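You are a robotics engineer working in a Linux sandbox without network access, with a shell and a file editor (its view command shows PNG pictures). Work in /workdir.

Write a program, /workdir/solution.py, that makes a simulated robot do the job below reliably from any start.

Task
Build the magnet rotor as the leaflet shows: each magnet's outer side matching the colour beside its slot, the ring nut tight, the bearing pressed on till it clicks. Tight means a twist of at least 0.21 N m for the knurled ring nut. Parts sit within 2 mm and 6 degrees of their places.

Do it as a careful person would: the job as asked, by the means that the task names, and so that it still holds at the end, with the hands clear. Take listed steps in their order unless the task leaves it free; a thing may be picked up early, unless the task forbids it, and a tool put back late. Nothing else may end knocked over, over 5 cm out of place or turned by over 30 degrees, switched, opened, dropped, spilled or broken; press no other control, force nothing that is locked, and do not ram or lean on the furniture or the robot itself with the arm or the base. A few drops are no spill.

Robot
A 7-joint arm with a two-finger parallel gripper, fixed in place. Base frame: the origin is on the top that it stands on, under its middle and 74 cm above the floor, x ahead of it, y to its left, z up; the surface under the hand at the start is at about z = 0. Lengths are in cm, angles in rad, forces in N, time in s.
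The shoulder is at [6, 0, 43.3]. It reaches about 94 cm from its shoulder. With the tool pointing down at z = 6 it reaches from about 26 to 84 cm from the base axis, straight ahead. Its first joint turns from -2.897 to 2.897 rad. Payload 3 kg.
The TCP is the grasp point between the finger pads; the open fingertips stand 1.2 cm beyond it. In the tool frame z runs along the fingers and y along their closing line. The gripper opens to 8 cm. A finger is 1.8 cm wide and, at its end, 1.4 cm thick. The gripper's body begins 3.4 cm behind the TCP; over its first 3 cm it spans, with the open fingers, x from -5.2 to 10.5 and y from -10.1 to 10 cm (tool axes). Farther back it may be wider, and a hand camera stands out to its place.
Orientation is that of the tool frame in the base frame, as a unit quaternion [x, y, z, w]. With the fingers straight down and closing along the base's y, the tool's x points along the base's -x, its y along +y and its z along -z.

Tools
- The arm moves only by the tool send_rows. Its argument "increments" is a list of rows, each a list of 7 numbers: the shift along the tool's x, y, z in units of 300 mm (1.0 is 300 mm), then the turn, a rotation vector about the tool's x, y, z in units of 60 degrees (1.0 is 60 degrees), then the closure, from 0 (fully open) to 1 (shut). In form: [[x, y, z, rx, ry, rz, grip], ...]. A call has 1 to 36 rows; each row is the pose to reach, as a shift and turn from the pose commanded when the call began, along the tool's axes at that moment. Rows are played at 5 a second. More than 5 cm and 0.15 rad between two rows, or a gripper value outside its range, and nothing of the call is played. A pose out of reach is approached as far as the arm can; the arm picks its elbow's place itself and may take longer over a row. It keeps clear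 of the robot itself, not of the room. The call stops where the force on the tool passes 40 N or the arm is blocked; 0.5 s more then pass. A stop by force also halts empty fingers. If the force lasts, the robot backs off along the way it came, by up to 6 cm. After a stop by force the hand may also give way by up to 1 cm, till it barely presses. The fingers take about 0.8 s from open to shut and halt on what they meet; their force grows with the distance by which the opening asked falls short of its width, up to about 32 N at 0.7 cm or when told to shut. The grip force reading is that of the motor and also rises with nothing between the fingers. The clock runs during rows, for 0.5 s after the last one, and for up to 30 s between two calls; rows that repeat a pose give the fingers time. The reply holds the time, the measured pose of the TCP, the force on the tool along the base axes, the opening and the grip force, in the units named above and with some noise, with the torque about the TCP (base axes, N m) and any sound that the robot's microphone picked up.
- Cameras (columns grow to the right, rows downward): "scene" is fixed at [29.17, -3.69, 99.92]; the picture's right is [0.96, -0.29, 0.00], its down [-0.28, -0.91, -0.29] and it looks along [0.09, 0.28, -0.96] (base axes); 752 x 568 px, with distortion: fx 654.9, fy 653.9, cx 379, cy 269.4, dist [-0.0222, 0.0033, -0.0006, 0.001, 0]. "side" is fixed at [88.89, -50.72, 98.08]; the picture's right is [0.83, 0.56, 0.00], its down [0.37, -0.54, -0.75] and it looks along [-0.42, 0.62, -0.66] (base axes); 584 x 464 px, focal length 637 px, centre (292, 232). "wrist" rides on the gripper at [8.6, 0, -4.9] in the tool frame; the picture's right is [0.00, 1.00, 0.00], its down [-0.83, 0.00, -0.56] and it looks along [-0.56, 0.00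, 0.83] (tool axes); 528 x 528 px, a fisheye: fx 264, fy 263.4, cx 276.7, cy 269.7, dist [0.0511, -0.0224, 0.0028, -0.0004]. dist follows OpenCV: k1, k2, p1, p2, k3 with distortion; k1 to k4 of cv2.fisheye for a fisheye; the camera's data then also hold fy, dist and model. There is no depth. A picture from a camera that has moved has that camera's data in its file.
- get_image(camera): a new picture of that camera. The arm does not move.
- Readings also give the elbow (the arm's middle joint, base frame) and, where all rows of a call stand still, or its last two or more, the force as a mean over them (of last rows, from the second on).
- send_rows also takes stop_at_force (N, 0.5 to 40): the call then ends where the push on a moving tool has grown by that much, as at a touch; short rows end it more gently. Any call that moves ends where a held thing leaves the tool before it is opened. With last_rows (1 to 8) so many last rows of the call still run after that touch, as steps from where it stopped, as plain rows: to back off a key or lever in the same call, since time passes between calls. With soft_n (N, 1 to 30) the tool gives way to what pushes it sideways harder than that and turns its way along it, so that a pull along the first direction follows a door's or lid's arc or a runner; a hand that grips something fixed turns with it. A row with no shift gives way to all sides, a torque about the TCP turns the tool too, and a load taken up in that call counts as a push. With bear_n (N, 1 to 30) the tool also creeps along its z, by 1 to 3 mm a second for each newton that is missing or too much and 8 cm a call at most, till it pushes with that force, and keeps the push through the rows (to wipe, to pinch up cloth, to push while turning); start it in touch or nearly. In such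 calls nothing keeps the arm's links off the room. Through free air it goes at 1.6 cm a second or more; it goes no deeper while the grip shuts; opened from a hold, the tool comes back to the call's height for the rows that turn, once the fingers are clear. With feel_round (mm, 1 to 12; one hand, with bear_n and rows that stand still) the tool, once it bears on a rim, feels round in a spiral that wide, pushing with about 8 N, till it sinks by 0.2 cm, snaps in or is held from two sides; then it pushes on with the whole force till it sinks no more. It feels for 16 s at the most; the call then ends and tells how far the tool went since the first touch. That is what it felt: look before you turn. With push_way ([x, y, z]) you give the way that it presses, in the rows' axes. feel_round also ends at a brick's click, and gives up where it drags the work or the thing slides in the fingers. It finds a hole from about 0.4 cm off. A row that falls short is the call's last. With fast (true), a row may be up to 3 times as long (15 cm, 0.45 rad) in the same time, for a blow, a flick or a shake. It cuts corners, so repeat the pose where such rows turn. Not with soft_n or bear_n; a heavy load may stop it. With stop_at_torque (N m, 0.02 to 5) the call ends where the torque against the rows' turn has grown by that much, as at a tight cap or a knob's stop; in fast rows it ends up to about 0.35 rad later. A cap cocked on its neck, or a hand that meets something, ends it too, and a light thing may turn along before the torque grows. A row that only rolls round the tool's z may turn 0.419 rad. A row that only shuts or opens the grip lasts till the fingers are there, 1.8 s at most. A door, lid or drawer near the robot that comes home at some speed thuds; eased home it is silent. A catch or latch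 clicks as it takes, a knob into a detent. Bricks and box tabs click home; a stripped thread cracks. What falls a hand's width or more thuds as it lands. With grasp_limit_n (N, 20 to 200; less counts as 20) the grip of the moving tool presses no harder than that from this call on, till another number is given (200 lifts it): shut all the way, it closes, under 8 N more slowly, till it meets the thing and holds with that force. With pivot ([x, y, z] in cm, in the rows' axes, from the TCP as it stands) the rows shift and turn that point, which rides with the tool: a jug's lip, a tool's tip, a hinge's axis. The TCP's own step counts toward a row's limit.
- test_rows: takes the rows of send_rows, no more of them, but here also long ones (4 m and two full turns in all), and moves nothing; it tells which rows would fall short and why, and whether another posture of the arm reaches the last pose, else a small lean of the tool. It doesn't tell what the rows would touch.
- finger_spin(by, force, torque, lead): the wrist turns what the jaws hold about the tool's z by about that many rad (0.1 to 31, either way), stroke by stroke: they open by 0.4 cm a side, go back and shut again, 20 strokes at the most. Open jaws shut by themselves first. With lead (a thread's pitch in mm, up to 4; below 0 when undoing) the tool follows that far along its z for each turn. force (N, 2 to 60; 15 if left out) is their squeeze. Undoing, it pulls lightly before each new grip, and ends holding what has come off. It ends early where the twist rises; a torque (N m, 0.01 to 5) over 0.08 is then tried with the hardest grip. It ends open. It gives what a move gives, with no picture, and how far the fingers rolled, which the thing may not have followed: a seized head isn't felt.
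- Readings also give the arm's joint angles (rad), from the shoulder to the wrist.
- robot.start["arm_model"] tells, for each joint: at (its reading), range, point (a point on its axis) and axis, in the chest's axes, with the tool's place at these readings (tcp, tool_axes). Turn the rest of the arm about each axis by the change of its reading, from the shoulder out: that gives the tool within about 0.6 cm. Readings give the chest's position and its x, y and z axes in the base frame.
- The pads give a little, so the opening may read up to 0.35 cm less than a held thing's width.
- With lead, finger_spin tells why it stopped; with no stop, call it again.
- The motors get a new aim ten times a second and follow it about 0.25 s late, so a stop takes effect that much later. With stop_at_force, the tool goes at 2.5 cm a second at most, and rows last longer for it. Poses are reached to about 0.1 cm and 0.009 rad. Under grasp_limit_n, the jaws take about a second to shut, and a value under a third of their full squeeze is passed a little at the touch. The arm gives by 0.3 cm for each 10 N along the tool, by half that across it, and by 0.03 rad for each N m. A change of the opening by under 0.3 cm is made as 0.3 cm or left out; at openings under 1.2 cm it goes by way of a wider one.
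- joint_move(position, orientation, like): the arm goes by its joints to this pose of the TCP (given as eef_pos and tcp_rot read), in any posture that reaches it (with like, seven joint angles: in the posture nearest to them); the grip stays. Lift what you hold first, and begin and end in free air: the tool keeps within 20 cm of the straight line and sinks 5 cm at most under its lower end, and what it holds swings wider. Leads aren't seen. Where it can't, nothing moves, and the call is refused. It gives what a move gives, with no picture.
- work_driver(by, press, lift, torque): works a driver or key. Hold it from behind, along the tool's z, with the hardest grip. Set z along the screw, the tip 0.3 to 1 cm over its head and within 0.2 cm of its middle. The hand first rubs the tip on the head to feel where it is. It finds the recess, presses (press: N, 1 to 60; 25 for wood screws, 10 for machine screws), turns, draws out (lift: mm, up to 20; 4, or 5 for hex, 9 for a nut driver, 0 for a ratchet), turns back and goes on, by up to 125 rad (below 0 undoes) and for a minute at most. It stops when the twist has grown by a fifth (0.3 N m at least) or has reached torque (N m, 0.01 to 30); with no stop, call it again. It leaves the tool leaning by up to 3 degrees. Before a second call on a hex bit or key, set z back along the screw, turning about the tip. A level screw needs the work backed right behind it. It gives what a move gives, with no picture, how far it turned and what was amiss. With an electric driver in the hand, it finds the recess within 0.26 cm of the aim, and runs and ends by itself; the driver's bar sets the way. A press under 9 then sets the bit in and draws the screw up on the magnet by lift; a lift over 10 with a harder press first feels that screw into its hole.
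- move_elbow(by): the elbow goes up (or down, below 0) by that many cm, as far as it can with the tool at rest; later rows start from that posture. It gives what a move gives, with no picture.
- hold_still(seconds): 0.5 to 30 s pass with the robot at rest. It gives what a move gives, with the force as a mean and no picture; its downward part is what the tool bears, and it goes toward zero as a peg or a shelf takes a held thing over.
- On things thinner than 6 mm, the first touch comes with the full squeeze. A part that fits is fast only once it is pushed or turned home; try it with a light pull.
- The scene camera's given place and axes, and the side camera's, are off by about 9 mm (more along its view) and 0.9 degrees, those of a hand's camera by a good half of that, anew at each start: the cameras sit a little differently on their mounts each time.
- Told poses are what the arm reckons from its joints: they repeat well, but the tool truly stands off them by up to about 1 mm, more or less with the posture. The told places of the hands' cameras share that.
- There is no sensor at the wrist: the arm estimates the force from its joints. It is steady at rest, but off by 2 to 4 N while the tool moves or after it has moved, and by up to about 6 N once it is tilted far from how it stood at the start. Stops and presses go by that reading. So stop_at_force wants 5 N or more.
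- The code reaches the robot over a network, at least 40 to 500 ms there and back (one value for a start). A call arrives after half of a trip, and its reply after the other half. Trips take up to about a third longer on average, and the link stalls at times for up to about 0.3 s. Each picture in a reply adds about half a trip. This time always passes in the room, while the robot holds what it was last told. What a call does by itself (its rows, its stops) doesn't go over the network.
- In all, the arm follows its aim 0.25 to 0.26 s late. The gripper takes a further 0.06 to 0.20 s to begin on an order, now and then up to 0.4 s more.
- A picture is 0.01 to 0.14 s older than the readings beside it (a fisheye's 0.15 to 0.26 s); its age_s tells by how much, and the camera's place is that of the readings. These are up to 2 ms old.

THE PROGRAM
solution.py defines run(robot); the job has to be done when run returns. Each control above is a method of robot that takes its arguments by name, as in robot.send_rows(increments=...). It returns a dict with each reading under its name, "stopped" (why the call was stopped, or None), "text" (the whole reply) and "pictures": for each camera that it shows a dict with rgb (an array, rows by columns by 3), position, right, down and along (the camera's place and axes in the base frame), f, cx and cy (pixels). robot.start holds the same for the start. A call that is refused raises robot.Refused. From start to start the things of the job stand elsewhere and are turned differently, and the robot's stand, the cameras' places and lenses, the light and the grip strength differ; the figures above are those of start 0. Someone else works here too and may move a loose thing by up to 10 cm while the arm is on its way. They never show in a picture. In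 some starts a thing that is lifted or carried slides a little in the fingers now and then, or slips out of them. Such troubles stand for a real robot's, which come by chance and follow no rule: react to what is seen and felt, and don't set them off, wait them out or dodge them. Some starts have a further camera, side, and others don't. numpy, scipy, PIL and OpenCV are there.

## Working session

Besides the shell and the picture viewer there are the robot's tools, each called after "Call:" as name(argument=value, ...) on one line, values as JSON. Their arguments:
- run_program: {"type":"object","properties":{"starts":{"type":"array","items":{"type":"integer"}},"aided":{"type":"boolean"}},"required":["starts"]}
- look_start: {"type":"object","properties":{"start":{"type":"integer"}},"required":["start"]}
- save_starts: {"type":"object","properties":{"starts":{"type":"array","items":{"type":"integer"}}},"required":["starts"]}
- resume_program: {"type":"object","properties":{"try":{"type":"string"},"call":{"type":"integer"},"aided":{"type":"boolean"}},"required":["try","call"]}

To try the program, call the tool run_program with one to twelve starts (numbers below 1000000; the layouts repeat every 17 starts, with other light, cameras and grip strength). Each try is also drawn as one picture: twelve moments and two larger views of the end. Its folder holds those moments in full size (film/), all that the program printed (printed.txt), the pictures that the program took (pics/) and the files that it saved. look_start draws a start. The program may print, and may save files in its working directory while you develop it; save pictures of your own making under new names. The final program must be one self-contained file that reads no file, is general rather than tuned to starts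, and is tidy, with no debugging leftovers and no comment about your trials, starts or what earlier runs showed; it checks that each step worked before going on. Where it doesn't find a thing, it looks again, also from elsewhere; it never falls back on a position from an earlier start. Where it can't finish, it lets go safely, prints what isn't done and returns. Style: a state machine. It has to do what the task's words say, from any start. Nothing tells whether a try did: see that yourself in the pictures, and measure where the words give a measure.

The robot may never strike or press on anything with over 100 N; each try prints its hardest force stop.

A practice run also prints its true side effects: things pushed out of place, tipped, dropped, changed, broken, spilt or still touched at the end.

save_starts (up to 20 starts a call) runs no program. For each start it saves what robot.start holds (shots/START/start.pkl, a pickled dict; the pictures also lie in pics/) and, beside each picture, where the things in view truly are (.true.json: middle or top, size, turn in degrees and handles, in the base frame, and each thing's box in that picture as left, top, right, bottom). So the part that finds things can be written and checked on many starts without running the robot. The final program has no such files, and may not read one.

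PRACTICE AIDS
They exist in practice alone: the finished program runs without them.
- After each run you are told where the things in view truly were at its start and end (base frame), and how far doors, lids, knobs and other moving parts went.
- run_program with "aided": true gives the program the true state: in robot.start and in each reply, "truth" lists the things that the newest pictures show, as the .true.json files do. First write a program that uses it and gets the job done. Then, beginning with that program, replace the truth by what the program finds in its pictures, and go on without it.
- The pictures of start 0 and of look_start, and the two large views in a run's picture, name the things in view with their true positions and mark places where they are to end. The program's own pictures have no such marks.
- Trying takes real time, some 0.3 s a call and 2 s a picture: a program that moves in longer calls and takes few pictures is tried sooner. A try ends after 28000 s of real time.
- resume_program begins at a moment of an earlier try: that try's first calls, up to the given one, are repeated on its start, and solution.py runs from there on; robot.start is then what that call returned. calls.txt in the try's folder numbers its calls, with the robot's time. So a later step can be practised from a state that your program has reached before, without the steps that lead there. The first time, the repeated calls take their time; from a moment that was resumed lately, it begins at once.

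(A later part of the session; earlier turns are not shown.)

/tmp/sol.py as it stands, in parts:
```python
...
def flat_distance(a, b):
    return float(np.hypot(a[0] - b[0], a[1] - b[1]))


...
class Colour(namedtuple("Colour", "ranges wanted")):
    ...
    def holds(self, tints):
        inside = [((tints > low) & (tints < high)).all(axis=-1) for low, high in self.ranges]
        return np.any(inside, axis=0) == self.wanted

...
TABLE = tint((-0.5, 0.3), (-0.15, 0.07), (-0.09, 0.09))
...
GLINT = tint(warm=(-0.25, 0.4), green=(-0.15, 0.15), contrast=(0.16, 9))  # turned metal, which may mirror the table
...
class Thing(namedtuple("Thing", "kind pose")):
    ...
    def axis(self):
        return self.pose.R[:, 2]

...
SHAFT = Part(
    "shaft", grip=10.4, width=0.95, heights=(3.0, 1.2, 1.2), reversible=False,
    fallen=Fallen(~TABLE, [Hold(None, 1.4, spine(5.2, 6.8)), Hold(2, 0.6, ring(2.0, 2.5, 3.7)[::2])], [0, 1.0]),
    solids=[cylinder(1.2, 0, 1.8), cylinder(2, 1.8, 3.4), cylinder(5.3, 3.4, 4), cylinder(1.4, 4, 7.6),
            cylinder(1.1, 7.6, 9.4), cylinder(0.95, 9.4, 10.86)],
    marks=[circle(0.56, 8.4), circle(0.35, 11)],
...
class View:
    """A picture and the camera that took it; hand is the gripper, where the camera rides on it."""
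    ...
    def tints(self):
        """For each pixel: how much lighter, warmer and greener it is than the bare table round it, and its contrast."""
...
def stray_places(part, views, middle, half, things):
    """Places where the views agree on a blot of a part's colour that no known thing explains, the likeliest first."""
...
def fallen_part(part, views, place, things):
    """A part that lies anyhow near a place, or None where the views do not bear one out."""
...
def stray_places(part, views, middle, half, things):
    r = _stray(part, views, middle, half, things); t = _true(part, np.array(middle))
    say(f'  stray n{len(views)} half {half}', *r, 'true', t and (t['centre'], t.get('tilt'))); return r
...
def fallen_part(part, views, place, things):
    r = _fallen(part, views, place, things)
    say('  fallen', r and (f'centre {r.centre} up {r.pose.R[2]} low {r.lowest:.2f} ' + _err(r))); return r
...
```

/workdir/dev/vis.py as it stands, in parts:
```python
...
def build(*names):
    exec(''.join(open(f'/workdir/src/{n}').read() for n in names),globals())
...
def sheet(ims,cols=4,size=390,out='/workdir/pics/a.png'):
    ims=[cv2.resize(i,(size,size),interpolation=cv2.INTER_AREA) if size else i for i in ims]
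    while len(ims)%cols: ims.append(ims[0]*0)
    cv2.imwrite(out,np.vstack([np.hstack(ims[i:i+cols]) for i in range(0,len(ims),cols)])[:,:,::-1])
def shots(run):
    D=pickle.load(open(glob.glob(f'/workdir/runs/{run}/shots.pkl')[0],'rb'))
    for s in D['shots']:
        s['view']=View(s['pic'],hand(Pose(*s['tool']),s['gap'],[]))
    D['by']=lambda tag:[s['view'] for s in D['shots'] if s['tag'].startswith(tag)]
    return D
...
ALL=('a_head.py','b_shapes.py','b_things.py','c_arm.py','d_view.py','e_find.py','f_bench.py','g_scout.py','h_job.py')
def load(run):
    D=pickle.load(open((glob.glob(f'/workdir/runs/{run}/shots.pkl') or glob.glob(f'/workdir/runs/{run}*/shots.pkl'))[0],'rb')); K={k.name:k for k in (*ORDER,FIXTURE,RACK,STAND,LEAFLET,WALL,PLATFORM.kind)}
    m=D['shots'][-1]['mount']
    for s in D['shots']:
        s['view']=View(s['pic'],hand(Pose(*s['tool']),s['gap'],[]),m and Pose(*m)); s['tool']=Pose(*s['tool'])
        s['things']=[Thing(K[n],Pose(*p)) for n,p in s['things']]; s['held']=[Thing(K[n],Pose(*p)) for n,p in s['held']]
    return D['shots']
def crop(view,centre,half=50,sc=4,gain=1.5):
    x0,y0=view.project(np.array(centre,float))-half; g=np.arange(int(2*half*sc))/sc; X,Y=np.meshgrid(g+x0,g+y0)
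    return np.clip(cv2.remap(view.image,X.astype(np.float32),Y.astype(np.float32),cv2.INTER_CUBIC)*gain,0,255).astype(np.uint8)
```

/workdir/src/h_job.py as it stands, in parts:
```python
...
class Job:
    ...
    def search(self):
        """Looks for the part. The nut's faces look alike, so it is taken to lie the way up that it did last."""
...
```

```bash
cd /workdir; cat > dev/t26.py <<'E'
import sys; sys.path.insert(0,'/workdir/dev'); exec(open('/workdir/dev/vis.py').read()); build(*ALL)
import os
cases=[]
for f in sorted(glob.glob('/workdir/runs/*/log.txt')):
    txt=open(f).read()
    if 'sightings shaft n4' not in txt or not os.path.exists(f[:-7]+'shots.pkl'): continue
    L=txt.split('\n'); last=[]
    for i,l in enumerate(L):
        m=re.match(r'  shot (\d+)',l)
        if m: last.append(int(m[1]))
        m=re.match(r'  sightings shaft n4',l)
        if m and 'stray n4 half 3' in L[i+1]:
            t=re.search(r'true \((\[.*\]), (\d+)\)',L[i+1])
            print(f.split('/')[-2],last[-4:],L[i+1].strip()[:110],'|',L[i+2].strip()[:20],'|',L[i+3].strip()[:40])
E
python dev/t26.py | cut -c1-220
```

```text
017_start17 [13, 14, 15, 16] stray n4 half 3 [17.97 16.85  2.8 ] true ([17.0, 15.9, 2.1], 107) | silhouette 0.50 | fallen centre [17.   15.89  2.24] up [ 0
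017_start17 [20, 21, 22, 23] stray n4 half 3 [16.4  15.59  1.6 ] true ([17.0, 15.9, 2.1], 107) | silhouette 0.50 | fallen centre [17.05 15.93  2.17] up [-0
017_start17 [26, 27, 28, 29] stray n4 half 3 [16.45 15.63  1.6 ] true ([17.0, 15.9, 2.1], 107) | silhouette 0.50 | fallen centre [17.   15.98  2.21] up [ 0
017_start17 [32, 33, 34, 35] stray n4 half 3 [17.6  16.58  2.8 ] true ([17.0, 15.9, 2.1], 107) | silhouette 0.53 | fallen centre [17.09 15.95  2.13] up [-0
017_start17 [38, 39, 40, 41] stray n4 half 3 [17.09 16.25  1.6 ] true ([17.0, 15.9, 2.1], 107) | silhouette 0.49 | fallen centre [16.99 15.85  2.25] up [ 0
017_start17 [44, 45, 46, 47] stray n4 half 3 [16.39 15.55  1.6 ] true ([17.0, 15.9, 2.1], 107) | silhouette 0.48 | fallen centre [17.09 15.96  2.13] up [-0
017_start17 [50, 51, 52, 53] stray n4 half 3 [16.49 15.66  1.6 ] true ([17.0, 15.9, 2.1], 107) | silhouette 0.48 | fallen centre [17.11 15.97  2.13] up [ 0
017_start17 [56, 57, 58, 59] stray n4 half 3 [16.21 15.37  1.6 ] true ([17.0, 15.9, 2.1], 107) | silhouette 0.49 | fallen centre [16.96 15.98  2.25] up [-0
017_start17 [62, 63, 64, 65] stray n4 half 3 [17.56 16.88  2.8 ] true ([17.0, 15.9, 2.1], 107) | silhouette 0.50 | fallen centre [17.1  15.95  2.13] up [-0
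017_start17 [68, 69, 70, 71] stray n4 half 3 [16.2  15.35  1.6 ] true ([17.0, 15.9, 2.1], 107) | silhouette 0.53 | fallen centre [17.06 15.95  2.11] up [-0
017_start17 [74, 75, 76, 77] stray n4 half 3 [16.16 15.35  1.6 ] true ([17.0, 15.9, 2.1], 107) | silhouette 0.52 | fallen centre [17.1  15.97  2.13] up [ 0
017_start17 [80, 81, 82, 83] stray n4 half 3 [16.8  15.97  1.6 ] true ([17.0, 15.9, 2.1], 107) | silhouette 0.51 | fallen centre [17.08 15.95  2.13] up [-0
017_start17 [86, 87, 88, 89] stray n4 half 3 [17.68 16.85  2.8 ] [14.08 13.85  0.4 ] true ([17.0, 15.9, 2.1], 107) | silhouette 0.46 | fallen centre [17.1  15.93  2.14] up [ 0
017_start17 [92, 93, 94, 95] stray n4 half 3 [16.2  15.33  1.6 ] true ([17.0, 15.9, 2.1], 107) | silhouette 0.51 | fallen centre [17.1  15.96  2.14] up [-0
018_start21 [16, 17, 18, 19] stray n4 half 3 [32.21 50.18  0.4 ] true ([40.5, 19.5, 5.5], 0) | silhouette 0.25 | fallen None
018_start21 [20, 21, 22, 23] stray n4 half 3 true ([40.5, 19.5, 5.5], 0) | shot 24 call 82 | shot 25 call 86
018_start21 [24, 25, 26, 27] stray n4 half 3 [46.31 50.18  0.4 ] [40.91 50.48  0.4 ] true ([40.5, 19.5, 5.5], 0) | silhouette 0.18 | fallen None
018_start21 [33, 34, 35, 36] stray n4 half 3 true ([40.5, 19.5, 5.5], 0) | shot 37 call 137 | shot 38 call 141
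018_start21 [37, 38, 39, 40] stray n4 half 3 [11.81  7.88  2.8 ] true ([40.5, 19.5, 5.5], 0) | silhouette 0.59 | fallen None
018_start21 [41, 42, 43, 44] stray n4 half 3 true ([40.5, 19.5, 5.5], 0) | shot 45 call 171 | shot 46 call 174
018_start21 [53, 54, 55, 56] stray n4 half 3 [-12.49  54.98   0.4 ] [-13.39  59.18   2.8 ] true ([40.5, 19.5, 5.5], 0) | silhouette 0.22 | fallen None
018_start21 [57, 58, 59, 60] stray n4 half 3 true ([40.5, 19.5, 5.5], 0) | shot 61 call 236 | shot 62 call 240
018_start21 [61, 62, 63, 64] stray n4 half 3 true ([40.5, 19.5, 5.5], 0) | TROUBLE the shaft is | [recover] shaft 0 t557 cpu181 call 249 p
018_start21 [68, 69, 70, 71] stray n4 half 3 [35.81 29.78  0.4 ] true ([40.5, 19.5, 5.5], 0) | silhouette 0.40 | fallen None
018_start21 [72, 73, 74, 75] stray n4 half 3 [29.21 56.18  0.4 ] true ([40.5, 19.5, 5.5], 0) | silhouette 0.24 | fallen None
018_start21 [76, 77, 78, 79] stray n4 half 3 true ([40.5, 19.5, 5.5], 0) | shot 80 call 315 | shot 81 call 317
018_start21 [84, 85, 86, 87] stray n4 half 3 true ([40.5, 19.5, 5.5], 0) | shot 88 call 355 | shot 89 call 359
018_start21 [88, 89, 90, 91] stray n4 half 3 [70.61 34.58  0.4 ] true ([40.5, 19.5, 5.5], 0) | silhouette 0.46 | fallen None
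018_start21 [92, 93, 94, 95] stray n4 half 3 [14.81 -1.12  2.8 ] [10.61 -0.22  0.4 ] true ([40.5, 19.5, 5.5], 0) | silhouette 0.45 | fallen None
018_start21 [104, 105, 106, 107] stray n4 half 3 [-11.89  54.98   0.4 ] true ([40.5, 19.5, 5.5], 0) | silhouette 0.39 | fallen None
018_start21 [108, 109, 110, 111] stray n4 half 3 [-2.29 79.28  1.6 ] [-8.29 79.28  1.6 ] [-2.29 83.48  1.6 ] true ([40.5, 19.5, 5.5], 0) | silhouette 0.43 | fallen None
018_start21 [115, 116, 117, 118] stray n4 half 3 [29.51 55.88  0.4 ] true ([40.5, 19.5, 5.5], 0) | silhouette 0.23 | fallen None
018_start21 [119, 120, 121, 122] stray n4 half 3 true ([40.5, 19.5, 5.5], 0) | shot 123 call 496 | shot 124 call 500
018_start21 [123, 124, 125, 126] stray n4 half 3 [36.11 31.58  1.6 ] true ([40.5, 19.5, 5.5], 0) | silhouette 0.29 | fallen None
018_start21 [131, 132, 133, 134] stray n4 half 3 true ([40.5, 19.5, 5.5], 0) | #551 joint_move REFU | shot 135 call 573
018_start21 [136, 137, 138, 139] stray n4 half 3 [14.81 -0.52  2.8 ] [10.61  0.08  0.4 ] [13.91  4.58  2.8 ] true ([40.5, 19.5, 5.5], 0) | silhouette 0.47 | fallen None
018_start21 [148, 149, 150, 151] stray n4 half 3 [-13.39  56.48   0.4 ] [-9.49 55.58  2.8 ] true ([40.5, 19.5, 5.5], 0) | silhouette 0.29 | fallen None
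018_start21 [152, 153, 154, 155] stray n4 half 3 [70.31 34.58  1.6 ] true ([40.5, 19.5, 5.5], 0) | silhouette 0.38 | fallen None
018_start21 [162, 163, 164, 165] stray n4 half 3 true ([40.5, 19.5, 5.5], 0) | shot 166 call 701 | shot 167 call 705
018_start21 [166, 167, 168, 169] stray n4 half 3 [35.51 30.98  1.6 ] true ([40.5, 19.5, 5.5], 0) | silhouette 0.32 | fallen None
018_start21 [170, 171, 172, 173] stray n4 half 3 [31.01 57.08  1.6 ] [35.51 56.48  2.8 ] true ([40.5, 19.5, 5.5], 0) | silhouette 0.22 | fallen None
018_start21 [178, 179, 180, 181] stray n4 half 3 [70.61 34.58  0.4 ] true ([40.5, 19.5, 5.5], 0) | silhouette 0.45 | fallen None
018_start21 [182, 183, 184, 185] stray n4 half 3 true ([40.5, 19.5, 5.5], 0) | shot 186 call 794 | shot 187 call 798
018_start21 [186, 187, 188, 189] stray n4 half 3 [10.61  0.08  0.4 ] [14.81 -0.22  2.8 ] [13.61  5.18  2.8 ] true ([40.5, 19.5, 5.5], 0) | silhouette 0.47 | fallen None
018_start21 [198, 199, 200, 201] stray n4 half 3 [-14.29  58.88   0.4 ] [-11.59  55.58   1.6 ] [-9.49 59.18  0.4 ] true ([40.5, 19.5, 5.5], 0) | silhouette 0.27 | fallen None
018_start21 [206, 207, 208, 209] stray n4 half 3 true ([40.5, 19.5, 5.5], 0) | shot 210 call 901 | shot 211 call 905
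018_start21 [210, 211, 212, 213] stray n4 half 3 true ([40.5, 19.5, 5.5], 0) | shot 214 call 919 | shot 215 call 923
018_start21 [214, 215, 216, 217] stray n4 half 3 [43.61 55.88  0.4 ] true ([40.5, 19.5, 5.5], 0) | silhouette 0.18 | fallen None
018_start21 [222, 223, 224, 225] stray n4 half 3 [ 70.31 -10.72   1.6 ] [ 75.71 -10.72   1.6 ] true ([40.5, 19.5, 5.5], 0) | silhouette 0.17 | fallen None
018_start21 [226, 227, 228, 229] stray n4 half 3 true ([40.5, 19.5, 5.5], 0) | shot 230 call 992 | shot 231 call 996
018_start21 [230, 231, 232, 233] stray n4 half 3 [70.61 34.58  0.4 ] true ([40.5, 19.5, 5.5], 0) | silhouette 0.43 | fallen None
018_start21 [242, 243, 244, 245] stray n4 half 3 true ([40.5, 19.5, 5.5], 0) | shot 246 call 1054 | shot 247 call 1058
018_start21 [246, 247, 248, 249] stray n4 half 3 [-12.79  56.18   1.6 ] true ([40.5, 19.5, 5.5], 0) | silhouette 0.23 | fallen None
018_start21 [252, 253, 254, 255] stray n4 half 3 true ([40.5, 19.5, 5.5], 0) | shot 256 call 1106 | shot 257 call 1110
018_start21 [256, 257, 258, 259] stray n4 half 3 [35.21 29.78  0.4 ] true ([40.5, 19.5, 5.5], 0) | silhouette 0.40 | fallen None
018_start21 [260, 261, 262, 263] stray n4 half 3 [42.11 56.18  0.4 ] true ([40.5, 19.5, 5.5], 0) | silhouette 0.18 | fallen None
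018_start21 [268, 269, 270, 271] stray n4 half 3 [ 45.71 -11.02   0.4 ] [ 40.31 -11.02   0.4 ] true ([40.5, 19.5, 5.5], 0) | silhouette 0.18 | fallen None
018_start21 [272, 273, 274, 275] stray n4 half 3 true ([40.5, 19.5, 5.5], 0) | shot 276 call 1201 | shot 277 call 1205
018_start21 [276, 277, 278, 279] stray n4 half 3 [12.11  6.98  2.8 ] [7.91 6.98 0.4 ] true ([40.5, 19.5, 5.5], 0) | silhouette 0.63 | fallen None
018_start21 [288, 289, 290, 291] stray n4 half 3 true ([40.5, 19.5, 5.5], 0) | shot 292 call 1262 | shot 293 call 1266
018_start21 [292, 293, 294, 295] stray n4 half 3 true ([40.5, 19.5, 5.5], 0) | shot 296 call 1280 | shot 297 call 1284
018_start21 [296, 297, 298, 299] stray n4 half 3 true ([40.5, 19.5, 5.5], 0) | TROUBLE the shaft is | [recover] shaft 0 t2694 cpu703 call 1293
018_start21 [303, 304, 305, 306] stray n4 half 3 true ([40.5, 19.5, 5.5], 0) | shot 307 call 1323 | shot 308 call 1327
018_start21 [307, 308, 309, 310] stray n4 half 3 [34.91 29.78  0.4 ] true ([40.5, 19.5, 5.5], 0) | silhouette 0.42 | fallen None
018_start21 [311, 312, 313, 314] stray n4 half 3 true ([40.5, 19.5, 5.5], 0) | shot 315 call 1358 | shot 316 call 1360
018_start21 [319, 320, 321, 322] stray n4 half 3 [70.31 34.58  0.4 ] true ([40.5, 19.5, 5.5], 0) | silhouette 0.42 | fallen None
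018_start21 [323, 324, 325, 326] stray n4 half 3 true ([40.5, 19.5, 5.5], 0) | shot 327 call 1413 | shot 328 call 1417
018_start21 [327, 328, 329, 330] stray n4 half 3 true ([40.5, 19.5, 5.5], 0) | shot 331 call 1430 | shot 332 call 1433
018_start21 [339, 340, 341, 342] stray n4 half 3 [-2.29 79.28  1.6 ] [-6.49 79.88  0.4 ] true ([40.5, 19.5, 5.5], 0) | silhouette 0.43 | fallen None
018_start21 [343, 344, 345, 346] stray n4 half 3 true ([40.5, 19.5, 5.5], 0) | TROUBLE the shaft is | [recover] shaft 0 t3062 cpu766 call 1489
018_start21 [350, 351, 352, 353] stray n4 half 3 [38.21 38.18  0.4 ] true ([40.5, 19.5, 5.5], 0) | silhouette 0.25 | fallen None
018_start21 [354, 355, 356, 357] stray n4 half 3 true ([40.5, 19.5, 5.5], 0) | shot 358 call 1536 | shot 359 call 1540
018_start21 [358, 359, 360, 361] stray n4 half 3 true ([40.5, 19.5, 5.5], 0) | shot 362 call 1553 | shot 363 call 1555
018_start21 [367, 368, 369, 370] stray n4 half 3 [70.61 34.58  0.4 ] true ([40.5, 19.5, 5.5], 0) | silhouette 0.51 | fallen None
018_start21 [371, 372, 373, 374] stray n4 half 3 true ([40.5, 19.5, 5.5], 0) | shot 375 call 1606 | shot 376 call 1610
018_start21 [375, 376, 377, 378] stray n4 half 3 [ 71.21 -10.72   1.6 ] [ 75.71 -10.72   0.4 ] true ([40.5, 19.5, 5.5], 0) | silhouette 0.17 | fallen None
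018_start21 [387, 388, 389, 390] stray n4 half 3 [-10.39  54.68   0.4 ] [-13.39  57.38   1.6 ] true ([40.5, 19.5, 5.5], 0) | silhouette 0.23 | fallen None
018_start21 [395, 396, 397, 398] stray n4 half 3 [38.51 38.18  0.4 ] true ([40.5, 19.5, 5.5], 0) | silhouette 0.29 | fallen None
018_start21 [399, 400, 401, 402] stray n4 half 3 [35.21 29.78  0.4 ] true ([40.5, 19.5, 5.5], 0) | silhouette 0.38 | fallen None
018_start21 [403, 404, 405, 406] stray n4 half 3 true ([40.5, 19.5, 5.5], 0) | shot 407 call 1749 | shot 408 call 1751
018_start21 [411, 412, 413, 414] stray n4 half 3 [70.31 34.58  0.4 ] true ([40.5, 19.5, 5.5], 0) | silhouette 0.43 | fallen None
018_start21 [415, 416, 417, 418] stray n4 half 3 true ([40.5, 19.5, 5.5], 0) | shot 419 call 1807 | shot 420 call 1811
018_start21 [419, 420, 421, 422] stray n4 half 3 [14.81 -1.12  2.8 ] [10.61  0.68  0.4 ] true ([40.5, 19.5, 5.5], 0) | silhouette 0.46 | fallen None
018_start21 [431, 432, 433, 434] stray n4 half 3 [-2.59 78.38  2.8 ] [-7.09 78.68  1.6 ] [-8.59 82.58  2.8 ] true ([40.5, 19.5, 5.5], 0) | silhouette 0.40 | fallen None
018_start21 [435, 436, 437, 438] stray n4 half 3 [-12.49  55.28   0.4 ] true ([40.5, 19.5, 5.5], 0) | silhouette 0.22 | fallen None
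018_start21 [441, 442, 443, 444] stray n4 half 3 true ([40.5, 19.5, 5.5], 0) | shot 445 call 1921 | shot 446 call 1925
018_start21 [445, 446, 447, 448] stray n4 half 3 [35.51 29.48  0.4 ] true ([40.5, 19.5, 5.5], 0) | silhouette 0.45 | fallen None
018_start21 [449, 450, 451, 452] stray n4 half 3 [38.21 38.18  0.4 ] true ([40.5, 19.5, 5.5], 0) | silhouette 0.25 | fallen None
018_start21 [458, 459, 460, 461] stray n4 half 3 true ([40.5, 19.5, 5.5], 0) | shot 462 call 1989 | shot 463 call 1993
018_start21 [462, 463, 464, 465] stray n4 half 3 [ 46.31 -11.02   1.6 ] [ 40.61 -11.02   1.6 ] true ([40.5, 19.5, 5.5], 0) | silhouette 0.17 | fallen None
018_start21 [475, 476, 477, 478] stray n4 half 3 true ([40.5, 19.5, 5.5], 0) | shot 479 call 2074 | shot 480 call 2078
018_start21 [479, 480, 481, 482] stray n4 half 3 [-13.09  55.88   0.4 ] true ([40.5, 19.5, 5.5], 0) | silhouette 0.25 | fallen None
018_start21 [489, 490, 491, 492] stray n4 half 3 [35.21 29.78  0.4 ] true ([40.5, 19.5, 5.5], 0) | silhouette 0.38 | fallen None
018_start21 [493, 494, 495, 496] stray n4 half 3 true ([40.5, 19.5, 5.5], 0) | shot 497 call 2156 | shot 498 call 2160
018_start21 [497, 498, 499, 500] stray n4 half 3 [38.21 38.18  0.4 ] true ([40.5, 19.5, 5.5], 0) | silhouette 0.28 | fallen None
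018_start21 [505, 506, 507, 508] stray n4 half 3 [70.31 34.58  0.4 ] true ([40.5, 19.5, 5.5], 0) | silhouette 0.46 | fallen None
018_start21 [509, 510, 511, 512] stray n4 half 3 [11.81  7.58  2.8 ] true ([40.5, 19.5, 5.5], 0) | silhouette 0.67 | fallen None
018_start21 [513, 514, 515, 516] stray n4 half 3 true ([40.5, 19.5, 5.5], 0) | shot 517 call 2245 | shot 518 call 2248
018_start21 [525, 526, 527, 528] stray n4 half 3 [-12.19  54.98   0.4 ] true ([40.5, 19.5, 5.5], 0) | silhouette 0.37 | fallen None
018_start21 [533, 534, 535, 536] stray n4 half 3 [38.21 38.18  0.4 ] true ([40.5, 19.5, 5.5], 0) | silhouette 0.24 | fallen None
018_start21 [537, 538, 539, 540] stray n4 half 3 true ([40.5, 19.5, 5.5], 0) | shot 541 call 2354 | shot 542 call 2358
018_start21 [541, 542, 543, 544] stray n4 half 3 true ([40.5, 19.5, 5.5], 0) | shot 545 call 2371 | shot 546 call 2373
018_start21 [549, 550, 551, 552] stray n4 half 3 true ([40.5, 19.5, 5.5], 0) | shot 553 call 2409 | shot 554 call 2413
018_start21 [553, 554, 555, 556] stray n4 half 3 [14.81 -0.82  2.8 ] [10.61  0.68  0.4 ] [13.91  4.28  2.8 ] true ([40.5, 19.5, 5.5], 0) | silhouette 0.46 | fallen None
018_start21 [557, 558, 559, 560] stray n4 half 3 true ([40.5, 19.5, 5.5], 0) | shot 561 call 2442 | shot 562 call 2445
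018_start21 [569, 570, 571, 572] stray n4 half 3 true ([40.5, 19.5, 5.5], 0) | shot 573 call 2486 | shot 574 call 2490
018_start21 [573, 574, 575, 576] stray n4 half 3 [-14.59  59.18   0.4 ] true ([40.5, 19.5, 5.5], 0) | silhouette 0.25 | fallen None
018_start21 [577, 578, 579, 580] stray n4 half 3 [70.31 34.28  1.6 ] true ([40.5, 19.5, 5.5], 0) | silhouette 0.50 | fallen None
018_start21 [584, 585, 586, 587] stray n4 half 3 true ([40.5, 19.5, 5.5], 0) | shot 588 call 2546 | shot 589 call 2550
018_start21 [588, 589, 590, 591] stray n4 half 3 true ([40.5, 19.5, 5.5], 0) | shot 592 call 2564 | shot 593 call 2568
018_start21 [592, 593, 594, 595] stray n4 half 3 [38.21 38.18  0.4 ] true ([40.5, 19.5, 5.5], 0) | silhouette 0.24 | fallen None
018_start21 [601, 602, 603, 604] stray n4 half 3 true ([40.5, 19.5, 5.5], 0) | shot 605 call 2619 | shot 606 call 2623
018_start21 [605, 606, 607, 608] stray n4 half 3 [14.81 -0.52  2.8 ] [10.61  0.38  0.4 ] [14.21  3.98  2.8 ] true ([40.5, 19.5, 5.5], 0) | silhouette 0.47 | fallen None
018_start21 [609, 610, 611, 612] stray n4 half 3 [70.31 34.58  0.4 ] true ([40.5, 19.5, 5.5], 0) | silhouette 0.43 | fallen None
018_start21 [621, 622, 623, 624] stray n4 half 3 [-11.89  54.98   0.4 ] true ([40.5, 19.5, 5.5], 0) | silhouette 0.26 | fallen None
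018_start21 [629, 630, 631, 632] stray n4 half 3 [38.21 38.18  0.4 ] true ([40.5, 19.5, 5.5], 0) | silhouette 0.27 | fallen None
018_start21 [633, 634, 635, 636] stray n4 half 3 [54.41 33.68  0.4 ] true ([40.5, 19.5, 5.5], 0) | silhouette 0.35 | fallen None
018_start21 [637, 638, 639, 640] stray n4 half 3 true ([40.5, 19.5, 5.5], 0) | shot 641 call 2779 | shot 642 call 2781
018_start21 [646, 647, 648, 649] stray n4 half 3 [70.61 34.58  0.4 ] true ([40.5, 19.5, 5.5], 0) | silhouette 0.49 | fallen None
018_start21 [650, 651, 652, 653] stray n4 half 3 true ([40.5, 19.5, 5.5], 0) | shot 654 call 2833 | shot 655 call 2837
018_start21 [654, 655, 656, 657] stray n4 half 3 [11.81  7.28  2.8 ] true ([40.5, 19.5, 5.5], 0) | silhouette 0.72 | fallen None
018_start21 [666, 667, 668, 669] stray n4 half 3 [-11.89  54.68   1.6 ] true ([40.5, 19.5, 5.5], 0) | silhouette 0.25 | fallen None
018_start21 [674, 675, 676, 677] stray n4 half 3 [38.21 38.18  0.4 ] true ([40.5, 19.5, 5.5], 0) | silhouette 0.27 | fallen None
018_start21 [678, 679, 680, 681] stray n4 half 3 [35.81 29.78  0.4 ] true ([40.5, 19.5, 5.5], 0) | silhouette 0.36 | fallen None
018_start21 [682, 683, 684, 685] stray n4 half 3 true ([40.5, 19.5, 5.5], 0) | shot 686 call 2976 | shot 687 call 2978
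018_start21 [691, 692, 693, 694] stray n4 half 3 true ([40.5, 19.5, 5.5], 0) | shot 695 call 3014 | shot 696 call 3018
018_start21 [695, 696, 697, 698] stray n4 half 3 [14.81 -0.82  2.8 ] [10.61  0.68  0.4 ] [13.91  4.58  2.8 ] true ([40.5, 19.5, 5.5], 0) | silhouette 0.45 | fallen None
018_start21 [699, 700, 701, 702] stray n4 half 3 [70.31 34.58  0.4 ] true ([40.5, 19.5, 5.5], 0) | silhouette 0.47 | fallen None
018_start21 [711, 712, 713, 714] stray n4 half 3 [-12.19  54.98   0.4 ] true ([40.5, 19.5, 5.5], 0) | silhouette 0.32 | fallen None
018_start21 [715, 716, 717, 718] stray n4 half 3 true ([40.5, 19.5, 5.5], 0) | TROUBLE the shaft is | [give_up] shaft 0 t6234 cpu1417 call 310
018_start26 [13, 14, 15, 16] stray n4 half 3 [43.72 38.5   0.4 ] true ([46.3, 37.1, 2.1], 107) | silhouette 0.53 | fallen None
018_start26 [22, 23, 24, 25] stray n4 half 3 [48.42 35.44  2.8 ] [43.02 38.14  1.6 ] true ([46.3, 37.1, 2.1], 107) | silhouette 0.54 | fallen centre [46.36 36.95  2.11] up [-0
018_start26 [33, 34, 35, 36] stray n4 half 3 [49.64 -8.17  1.6 ] true ([60.9, 5.9, 3.3], 59) | silhouette 0.16 | fallen None
018_start26 [37, 38, 39, 40] stray n4 half 3 [58.34 -8.47  0.4 ] true ([60.9, 5.9, 3.3], 59) | silhouette 0.15 | fallen None
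018_start26 [41, 42, 43, 44] stray n4 half 3 [45.44 -8.47  0.4 ] true ([60.9, 5.9, 3.3], 59) | silhouette 0.15 | fallen None
018_start26 [50, 51, 52, 53] stray n4 half 3 true ([60.9, 5.9, 3.3], 59) | shot 54 call 229 | shot 55 call 233
018_start26 [54, 55, 56, 57] stray n4 half 3 [58.92  4.84  2.8 ] true ([60.9, 5.9, 3.3], 59) | silhouette 0.61 | fallen centre [60.78  5.73  3.31] up [-0
018_start26 [62, 63, 64, 65] stray n4 half 3 [56.28 -6.57  2.8 ] [ 50.88 -12.57   2.8 ] true ([60.9, 5.9, 3.3], 59) | silhouette 0.16 | fallen None
018_start26 [66, 67, 68, 69] stray n4 half 3 [ 41.58 -10.17   2.8 ] [ 47.58 -11.67   1.6 ] true ([60.9, 5.9, 3.3], 59) | silhouette 0.14 | fallen None
018_start26 [70, 71, 72, 73] stray n4 half 3 [60.78 -8.97  0.4 ] true ([60.9, 5.9, 3.3], 59) | silhouette 0.15 | fallen None
018_start26 [78, 79, 80, 81] stray n4 half 3 true ([60.9, 5.9, 3.3], 59) | shot 82 call 351 | #355 joint_move REFUSED it found no way 
018_start26 [83, 84, 85, 86] stray n4 half 3 true ([60.9, 5.9, 3.3], 59) | shot 87 call 380 | shot 88 call 383
018_start26 [94, 95, 96, 97] stray n4 half 3 true ([60.9, 5.9, 3.3], 59) | #426 joint_move REFU | #431 joint_move REFUSED it found no way 
018_start26 [101, 102, 103, 104] stray n4 half 3 [ 41.28 -10.17   2.8 ] [ 47.28 -11.67   1.6 ] true ([60.9, 5.9, 3.3], 59) | silhouette 0.15 | fallen None
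018_start26 [105, 106, 107, 108] stray n4 half 3 [ 50.88 -13.17   2.8 ] [56.88 -7.17  2.8 ] true ([60.9, 5.9, 3.3], 59) | silhouette 0.15 | fallen None
018_start26 [109, 110, 111, 112] stray n4 half 3 true ([60.9, 5.9, 3.3], 59) | shot 113 call 511 | shot 114 call 513
018_start26 [118, 119, 120, 121] stray n4 half 3 true ([60.9, 5.9, 3.3], 59) | shot 122 call 545 | shot 123 call 549
018_start26 [122, 123, 124, 125] stray n4 half 3 true ([60.9, 5.9, 3.3], 59) | shot 126 call 563 | shot 127 call 567
018_start26 [126, 127, 128, 129] stray n4 half 3 [58.92  4.84  2.8 ] true ([60.9, 5.9, 3.3], 59) | silhouette 0.60 | fallen centre [60.78  5.73  3.32] up [-0
018_start26 [137, 138, 139, 140] stray n4 half 3 [50.92 15.2   2.8 ] true ([51.8, 15.0, 5.5], 1) | [choose] shaft 0 t13 | [approach] shaft 0 t1303 cpu363 call 628
018_start33 [14, 15, 16, 17] stray n4 half 3 [19.75 24.88  1.6 ] true ([27.4, 30.5, 2.1], 107) | silhouette 0.40 | fallen None
018_start33 [18, 19, 20, 21] stray n4 half 3 [26.35 29.38  2.8 ] true ([27.4, 30.5, 2.1], 107) | silhouette 0.31 | fallen None
018_start33 [34, 35, 36, 37] stray n4 half 3 true ([27.4, 30.5, 2.1], 107) | TROUBLE the shaft is | [recover] shaft 0 t362 cpu117 call 152 p
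018_start33 [41, 42, 43, 44] stray n4 half 3 [19.75 24.88  1.6 ] true ([27.4, 30.5, 2.1], 107) | silhouette 0.39 | fallen None
018_start33 [45, 46, 47, 48] stray n4 half 3 [26.35 29.38  1.6 ] true ([27.4, 30.5, 2.1], 107) | silhouette 0.37 | fallen centre [27.29 30.46  2.11] up [ 0
018_start33 [56, 57, 58, 59] stray n4 half 3 [60.04  0.19  2.8 ] true ([61.0, -1.9, 3.3], 59) | silhouette 0.73 | fallen centre [60.92 -1.78  3.31] up [ 0
018_start33 [64, 65, 66, 67] stray n4 half 3 [59.72  0.62  0.4 ] true ([61.0, -1.9, 3.3], 59) | silhouette 0.75 | fallen centre [60.94 -1.78  3.31] up [0.
018_start33 [73, 74, 75, 76] stray n4 half 3 [59.73  0.27  2.8 ] true ([61.0, -1.9, 3.3], 59) | silhouette 0.73 | fallen centre [60.92 -1.76  3.31] up [-0
018_start33 [81, 82, 83, 84] stray n4 half 3 [59.72  0.64  0.4 ] true ([61.0, -1.9, 3.3], 59) | silhouette 0.70 | fallen centre [60.93 -1.77  3.31] up [0.
018_start33 [89, 90, 91, 92] stray n4 half 3 [59.43  0.63  0.4 ] true ([61.0, -1.9, 3.3], 59) | silhouette 0.67 | fallen centre [60.93 -1.78  3.31] up [-0
018_start33 [97, 98, 99, 100] stray n4 half 3 [60.03  0.62  1.6 ] true ([61.0, -1.9, 3.3], 59) | silhouette 0.75 | fallen centre [60.92 -1.77  3.31] up [-0
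018_start33 [105, 106, 107, 108] stray n4 half 3 [59.72  0.33  2.8 ] true ([61.0, -1.9, 3.3], 59) | silhouette 0.70 | fallen centre [60.91 -1.78  3.31] up [-0
018_start33 [113, 114, 115, 116] stray n4 half 3 [59.71  0.32  1.6 ] true ([61.0, -1.9, 3.3], 59) | silhouette 0.71 | fallen centre [60.94 -1.79  3.31] up [-0
018_start33 [121, 122, 123, 124] stray n4 half 3 [59.74  0.31  2.8 ] true ([61.0, -1.9, 3.3], 59) | silhouette 0.68 | fallen centre [60.94 -1.77  3.31] up [-0
018_start33 [129, 130, 131, 132] stray n4 half 3 [59.74  0.33  2.8 ] true ([61.0, -1.9, 3.3], 59) | silhouette 0.69 | fallen centre [60.93 -1.79  3.31] up [ 0
018_start33 [137, 138, 139, 140] stray n4 half 3 [59.73  0.01  2.8 ] true ([61.0, -1.9, 3.3], 59) | silhouette 0.69 | fallen centre [60.91 -1.79  3.31] up [-0
018_start33 [146, 147, 148, 149] stray n4 half 3 [60.    0.28  2.8 ] true ([61.0, -1.9, 3.3], 59) | silhouette 0.74 | fallen centre [60.9  -1.78  3.31] up [0.
029_start26 [14, 15, 16, 17] stray n4 half 3 [37.15 54.17  1.6 ] true ([36.8, 53.4, 2.0], 107) | silhouette 0.75 | fallen centre [36.92 53.42  2.12] up [ 0
029_start26 [25, 26, 27, 28] stray n4 half 3 [39.21 -8.22  1.6 ] true ([59.7, 7.4, 3.3], 56) | silhouette 0.15 | fallen None
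029_start26 [29, 30, 31, 32] stray n4 half 3 [ 46.11 -13.32   2.8 ] [52.11 -7.32  2.8 ] true ([59.7, 7.4, 3.3], 56) | silhouette 0.15 | fallen None
029_start26 [33, 34, 35, 36] stray n4 half 3 [62.61  7.68  0.4 ] true ([59.7, 7.4, 3.3], 56) | silhouette 0.59 | fallen None
029_start26 [42, 43, 44, 45] stray n4 half 3 true ([59.7, 7.4, 3.3], 56) | shot 46 call 208 | shot 47 call 212
029_start26 [46, 47, 48, 49] stray n4 half 3 [ 16.01 -11.06   1.6 ] [22.01 -9.56  0.4 ] true ([59.7, 7.4, 3.3], 56) | silhouette 0.20 | fallen None
029_start26 [58, 59, 60, 61] stray n4 half 3 true ([59.7, 7.4, 3.3], 56) | TROUBLE the shaft is | [recover] shaft 0 t620 cpu219 call 265 p
029_start26 [65, 66, 67, 68] stray n4 half 3 [58.71 -8.52  0.4 ] true ([59.7, 7.4, 3.3], 56) | silhouette 0.15 | fallen None
029_start26 [69, 70, 71, 72] stray n4 half 3 [56.61 -7.02  2.8 ] [ 50.61 -13.02   2.8 ] true ([59.7, 7.4, 3.3], 56) | silhouette 0.16 | fallen None
029_start26 [73, 74, 75, 76] stray n4 half 3 [39.21 -8.52  0.4 ] true ([59.7, 7.4, 3.3], 56) | silhouette 0.14 | fallen None
029_start26 [82, 83, 84, 85] stray n4 half 3 true ([59.7, 7.4, 3.3], 56) | shot 86 call 366 | shot 87 call 370
029_start26 [86, 87, 88, 89] stray n4 half 3 [61.61  7.54  2.8 ] true ([59.7, 7.4, 3.3], 56) | silhouette 0.67 | fallen centre [59.72  7.25  3.49] up [0.
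029_start26 [97, 98, 99, 100] stray n4 half 3 [50.78 15.49  2.8 ] true ([51.4, 15.3, 5.5], 1) | [choose] shaft 0 t97 | [approach] shaft 0 t974 cpu326 call 434 
029_start33 [14, 15, 16, 17] stray n4 half 3 [20.98 25.13  1.6 ] true ([25.8, 27.5, 3.3], 59) | silhouette 0.43 | fallen None
029_start33 [23, 24, 25, 26] stray n4 half 3 [ 56.25 -19.78   2.8 ] [ 50.25 -19.78   1.6 ] true ([25.8, 27.5, 3.3], 59) | silhouette 0.15 | fallen None
029_start33 [33, 34, 35, 36] stray n4 half 3 [-28.35 -15.88   0.4 ] true ([25.8, 27.5, 3.3], 59) | silhouette 0.20 | fallen None
029_start33 [39, 40, 41, 42] stray n4 half 3 [20.68 25.13  2.8 ] true ([25.8, 27.5, 3.3], 59) | silhouette 0.40 | fallen None
029_start33 [43, 44, 45, 46] stray n4 half 3 [25.78 27.23  2.8 ] true ([25.8, 27.5, 3.3], 59) | silhouette 0.41 | fallen None
029_start33 [52, 53, 54, 55] stray n4 half 3 true ([25.8, 27.5, 3.3], 59) | shot 56 call 237 | shot 57 call 240
029_start33 [62, 63, 64, 65] stray n4 half 3 true ([25.8, 27.5, 3.3], 59) | shot 66 call 274 | shot 67 call 278
029_start33 [66, 67, 68, 69] stray n4 half 3 [-28.95 -15.88   0.4 ] [-28.95 -10.48   0.4 ] true ([25.8, 27.5, 3.3], 59) | silhouette 0.21 | fallen None
029_start33 [73, 74, 75, 76] stray n4 half 3 [20.98 25.13  1.6 ] true ([25.8, 27.5, 3.3], 59) | silhouette 0.44 | fallen None
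029_start33 [82, 83, 84, 85] stray n4 half 3 [ 55.35 -19.78   1.6 ] [ 49.35 -19.78   1.6 ] true ([25.8, 27.5, 3.3], 59) | silhouette 0.18 | fallen None
029_start33 [86, 87, 88, 89] stray n4 half 3 true ([25.8, 27.5, 3.3], 59) | shot 90 call 373 | shot 91 call 376
029_start33 [96, 97, 98, 99] stray n4 half 3 [-29.55 -15.88   0.4 ] [-29.55 -10.18   0.4 ] true ([25.8, 27.5, 3.3], 59) | silhouette 0.19 | fallen None
029_start33 [103, 104, 105, 106] stray n4 half 3 [20.68 25.43  1.6 ] true ([25.8, 27.5, 3.3], 59) | silhouette 0.43 | fallen None
029_start33 [112, 113, 114, 115] stray n4 half 3 [ 56.25 -19.78   1.6 ] [ 50.25 -19.78   1.6 ] true ([25.8, 27.5, 3.3], 59) | silhouette 0.17 | fallen None
029_start33 [116, 117, 118, 119] stray n4 half 3 true ([25.8, 27.5, 3.3], 59) | shot 120 call 491 | shot 121 call 494
029_start33 [126, 127, 128, 129] stray n4 half 3 [-27.15 -15.88   2.8 ] true ([25.8, 27.5, 3.3], 59) | silhouette 0.18 | fallen None
```

```bash
cd /workdir; cat > dev/t27.py <<'E'
import sys; exec(open('/workdir/dev/vis.py').read()); build(*ALL)
ims=[]
for run,ids,c in (('029_start33',[43,45],[25.8,27.5,3.3]),('029_start26',[33,35],[59.7,7.4,3.3]),('018_start33',[18,20],[27.4,30.5,2.1]),('018_start26',[13,15],[46.3,37.1,2.1])):
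    S=load(run)
    for i in ids:
        v=S[i]['view']; ims.append(crop(v,c,110,1.5,1.6))
        m=np.dstack([(~TABLE).holds(v.tints),GLINT.holds(v.tints),v.tints[...,3]>0.3]).astype(np.float32)*160
        w=View(S[i]['pic']); w.camera=v.camera; w.image=m; ims.append(crop(w,c,110,1.5,1.5))
sheet(ims,4,330)
E
python dev/t27.py
```

```text
(no output)
```

View /workdir/pics/a.png

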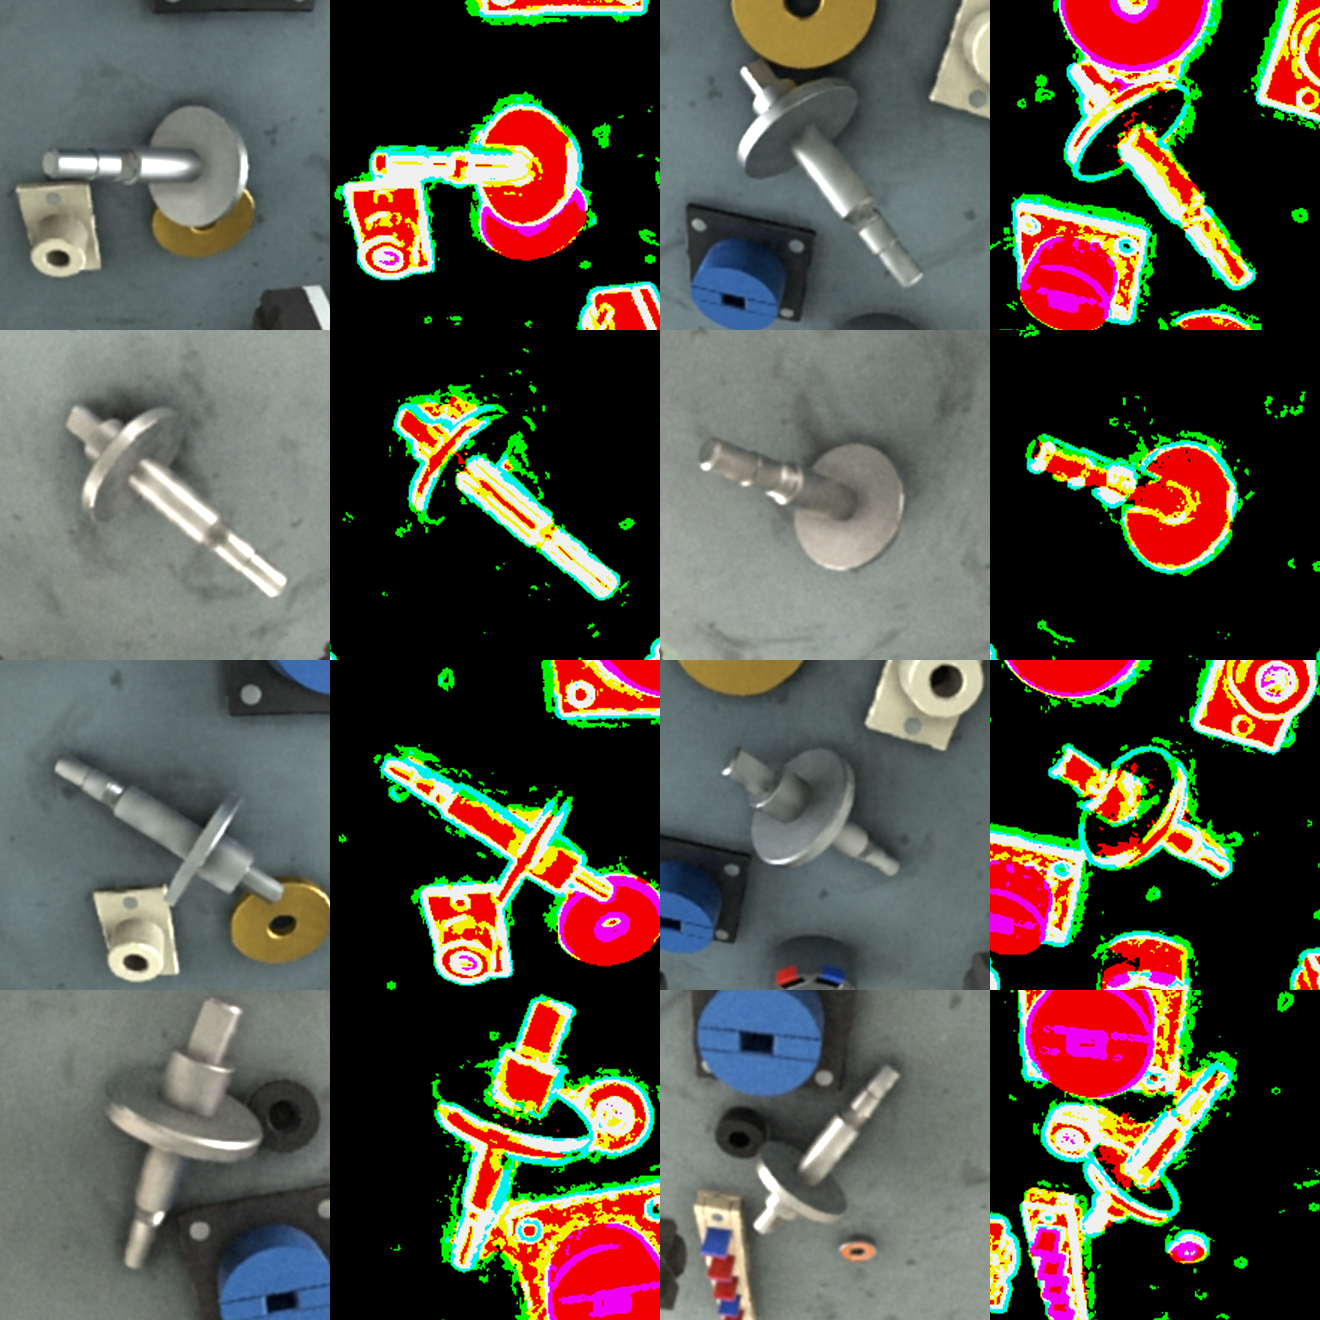

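```bash
cd /workdir; nproc; cat dev/short.py; cat > dev/t28.py <<'E'
# offline: lying shaft from identify views / search views.  usage: t28.py [variant code]
import sys; exec(open('/workdir/dev/vis.py').read()); build(*ALL)
import os, multiprocessing as mp
exec(sys.argv[1] if len(sys.argv)>1 else '')
def cases():
    out=[]
    for run in sorted(os.path.basename(os.path.dirname(f)) for f in glob.glob('/workdir/runs/*/shots.pkl')):
        if run.startswith('018_start21') or not os.path.exists(f'/workdir/runs/{run}/log.txt'): continue
        L=open(f'/workdir/runs/{run}/log.txt').read().split('\n'); last=[]; n=0; ns=0; seen=set()
        for i,l in enumerate(L):
            m=re.match(r'  shot (\d+)',l)
            if m: last.append(int(m[1]))
            m=re.match(r'  sightings shaft n(\d+)',l)
            if m and 'stray' in L[i+1]:
                t=re.search(r'true \((\[.*\]), (\d+)\)',L[i+1])
                if not t or int(t[2])<20: continue
                c=np.array(eval(t[1])); k=int(m[1])
                if 'half 3 ' in L[i+1]: out.append(('id',run,last[-k:],c,int(t[2])))
                elif 'half 20 ' in L[i+1] and (t[1],) not in seen: seen.add((t[1],)); out.append(('near',run,last[-k:],c,int(t[2])))
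    return out
CACHE={}
def one(case):
    kind,run,ids,c,tilt=case
    if run not in CACHE: CACHE.clear(); CACHE[run]=load(run)
    S=CACHE[run]; views=[S[i]['view'] for i in ids]; things=[t for t in S[ids[-1]]['things'] if t.kind is not SHAFT]
    place=np.mean([S[i]['tool'].p for i in ids],axis=0)*[1,1,0]; t0=time.process_time()
    if kind=='near':
        P=stray_places(SHAFT,views,place,20,things); d=[round(flat_distance(p,c),1) for p in P]
        return f'near {run} {ids[0]} off {flat_distance(place,c):.0f} dists {d}', (next((k for k,x in enumerate(d) if x<4),9)<3)
    off=flat_distance(place,c)
    if off>7 and not FALSE: return None
    part=next((p for p in (fallen_part(SHAFT,views,b,things) for b in stray_places(SHAFT,views,place,3,things)) if p),None)
    if off>7: return (f'FALSE {run} {ids[0]} {part.centre}',False) if part else None
    e=part and (round(np.linalg.norm(part.centre-c),2),round(np.degrees(np.arccos(part.axis[2]))-tilt))
    return f'id {run} {ids[0]} off {off:.1f} tilt {tilt} -> {e} {time.process_time()-t0:.0f}s', bool(e and e[0]<0.45 and abs(e[1])<7)
FALSE=globals().get('FALSE',False)
C=cases(); per={}; D=[]
for c in C:
    key=(c[0],c[1],tuple(c[3])); per[key]=per.get(key,0)+1
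    if c[1] not in ('017_start17','018_start33') or per[key]<=4: D.append(c)
with mp.Pool(os.cpu_count()) as pool: R=[r for r in pool.map(one,D,chunksize=4) if r]
for s,ok in R:
    if not ok or globals().get('ALLOUT'): print('ok ' if ok else 'BAD',s)
for k in ('id','near'): print(k,sum(ok for s,ok in R if s.startswith(k)),'/',sum(s.startswith(k) for s,ok in R))
E
time OMP_NUM_THREADS=1 python dev/t28.py ALLOUT=1
```

```text
2

Job.PATIENCE = 2
def prepare(job):
    acc = Job.accept
    def accept(self):
        n = acc(self); return self.finish if self.done >= 2 else n
    Job.accept = accept
ok  near 017_start17 11 off 16 dists [1.5, 12.4]
BAD near 018_start26 11 off 27 dists [6.5]
BAD id 018_start26 13 off 5.6 tilt 107 -> None 7s
ok  id 018_start26 22 off 1.2 tilt 107 -> (np.float64(0.16), 0) 8s
BAD near 018_start26 30 off 2 dists [18.9, 17.1, 21.4, 26.6]
ok  id 018_start26 54 off 0.2 tilt 59 -> (np.float64(0.2), 0) 10s
ok  id 018_start26 126 off 0.5 tilt 59 -> (np.float64(0.21), 0) 9s
ok  near 018_start33 11 off 7 dists [9.5, 1.2]
ok  id 018_start33 18 off 1.3 tilt 107 -> (np.float64(0.11), 1) 11s
ok  near 018_start33 53 off 0 dists [1.9, 21.5, 26.4]
ok  id 018_start33 56 off 2.0 tilt 59 -> (np.float64(0.15), 0) 8s
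ok  id 018_start33 64 off 2.1 tilt 59 -> (np.float64(0.14), 0) 7s
ok  id 018_start33 73 off 1.8 tilt 59 -> (np.float64(0.16), 0) 7s
ok  id 018_start33 81 off 1.9 tilt 59 -> (np.float64(0.15), 1) 8s
ok  near 029_start26 11 off 26 dists [2.8]
ok  id 029_start26 14 off 2.8 tilt 107 -> (np.float64(0.17), 0) 6s
ok  near 029_start26 22 off 0 dists [25.5, 20.6, 0.2]
ok  id 029_start26 33 off 0.2 tilt 56 -> (np.float64(0.23), 1) 8s
ok  id 029_start26 86 off 3.1 tilt 56 -> (np.float64(0.24), 1) 8s
BAD near 029_start33 11 off 4 dists [5.4]
BAD id 029_start33 14 off 4.6 tilt 59 -> None 10s
BAD id 029_start33 39 off 4.4 tilt 59 -> None 10s
ok  id 029_start33 43 off 2.6 tilt 59 -> (np.float64(0.06), 0) 11s
BAD id 029_start33 73 off 4.7 tilt 59 -> None 10s
BAD id 029_start33 103 off 4.7 tilt 59 -> None 10s
id 12 / 17
near 5 / 8
real	1m24.330s
user	2m32.571s
sys	0m4.492s
```

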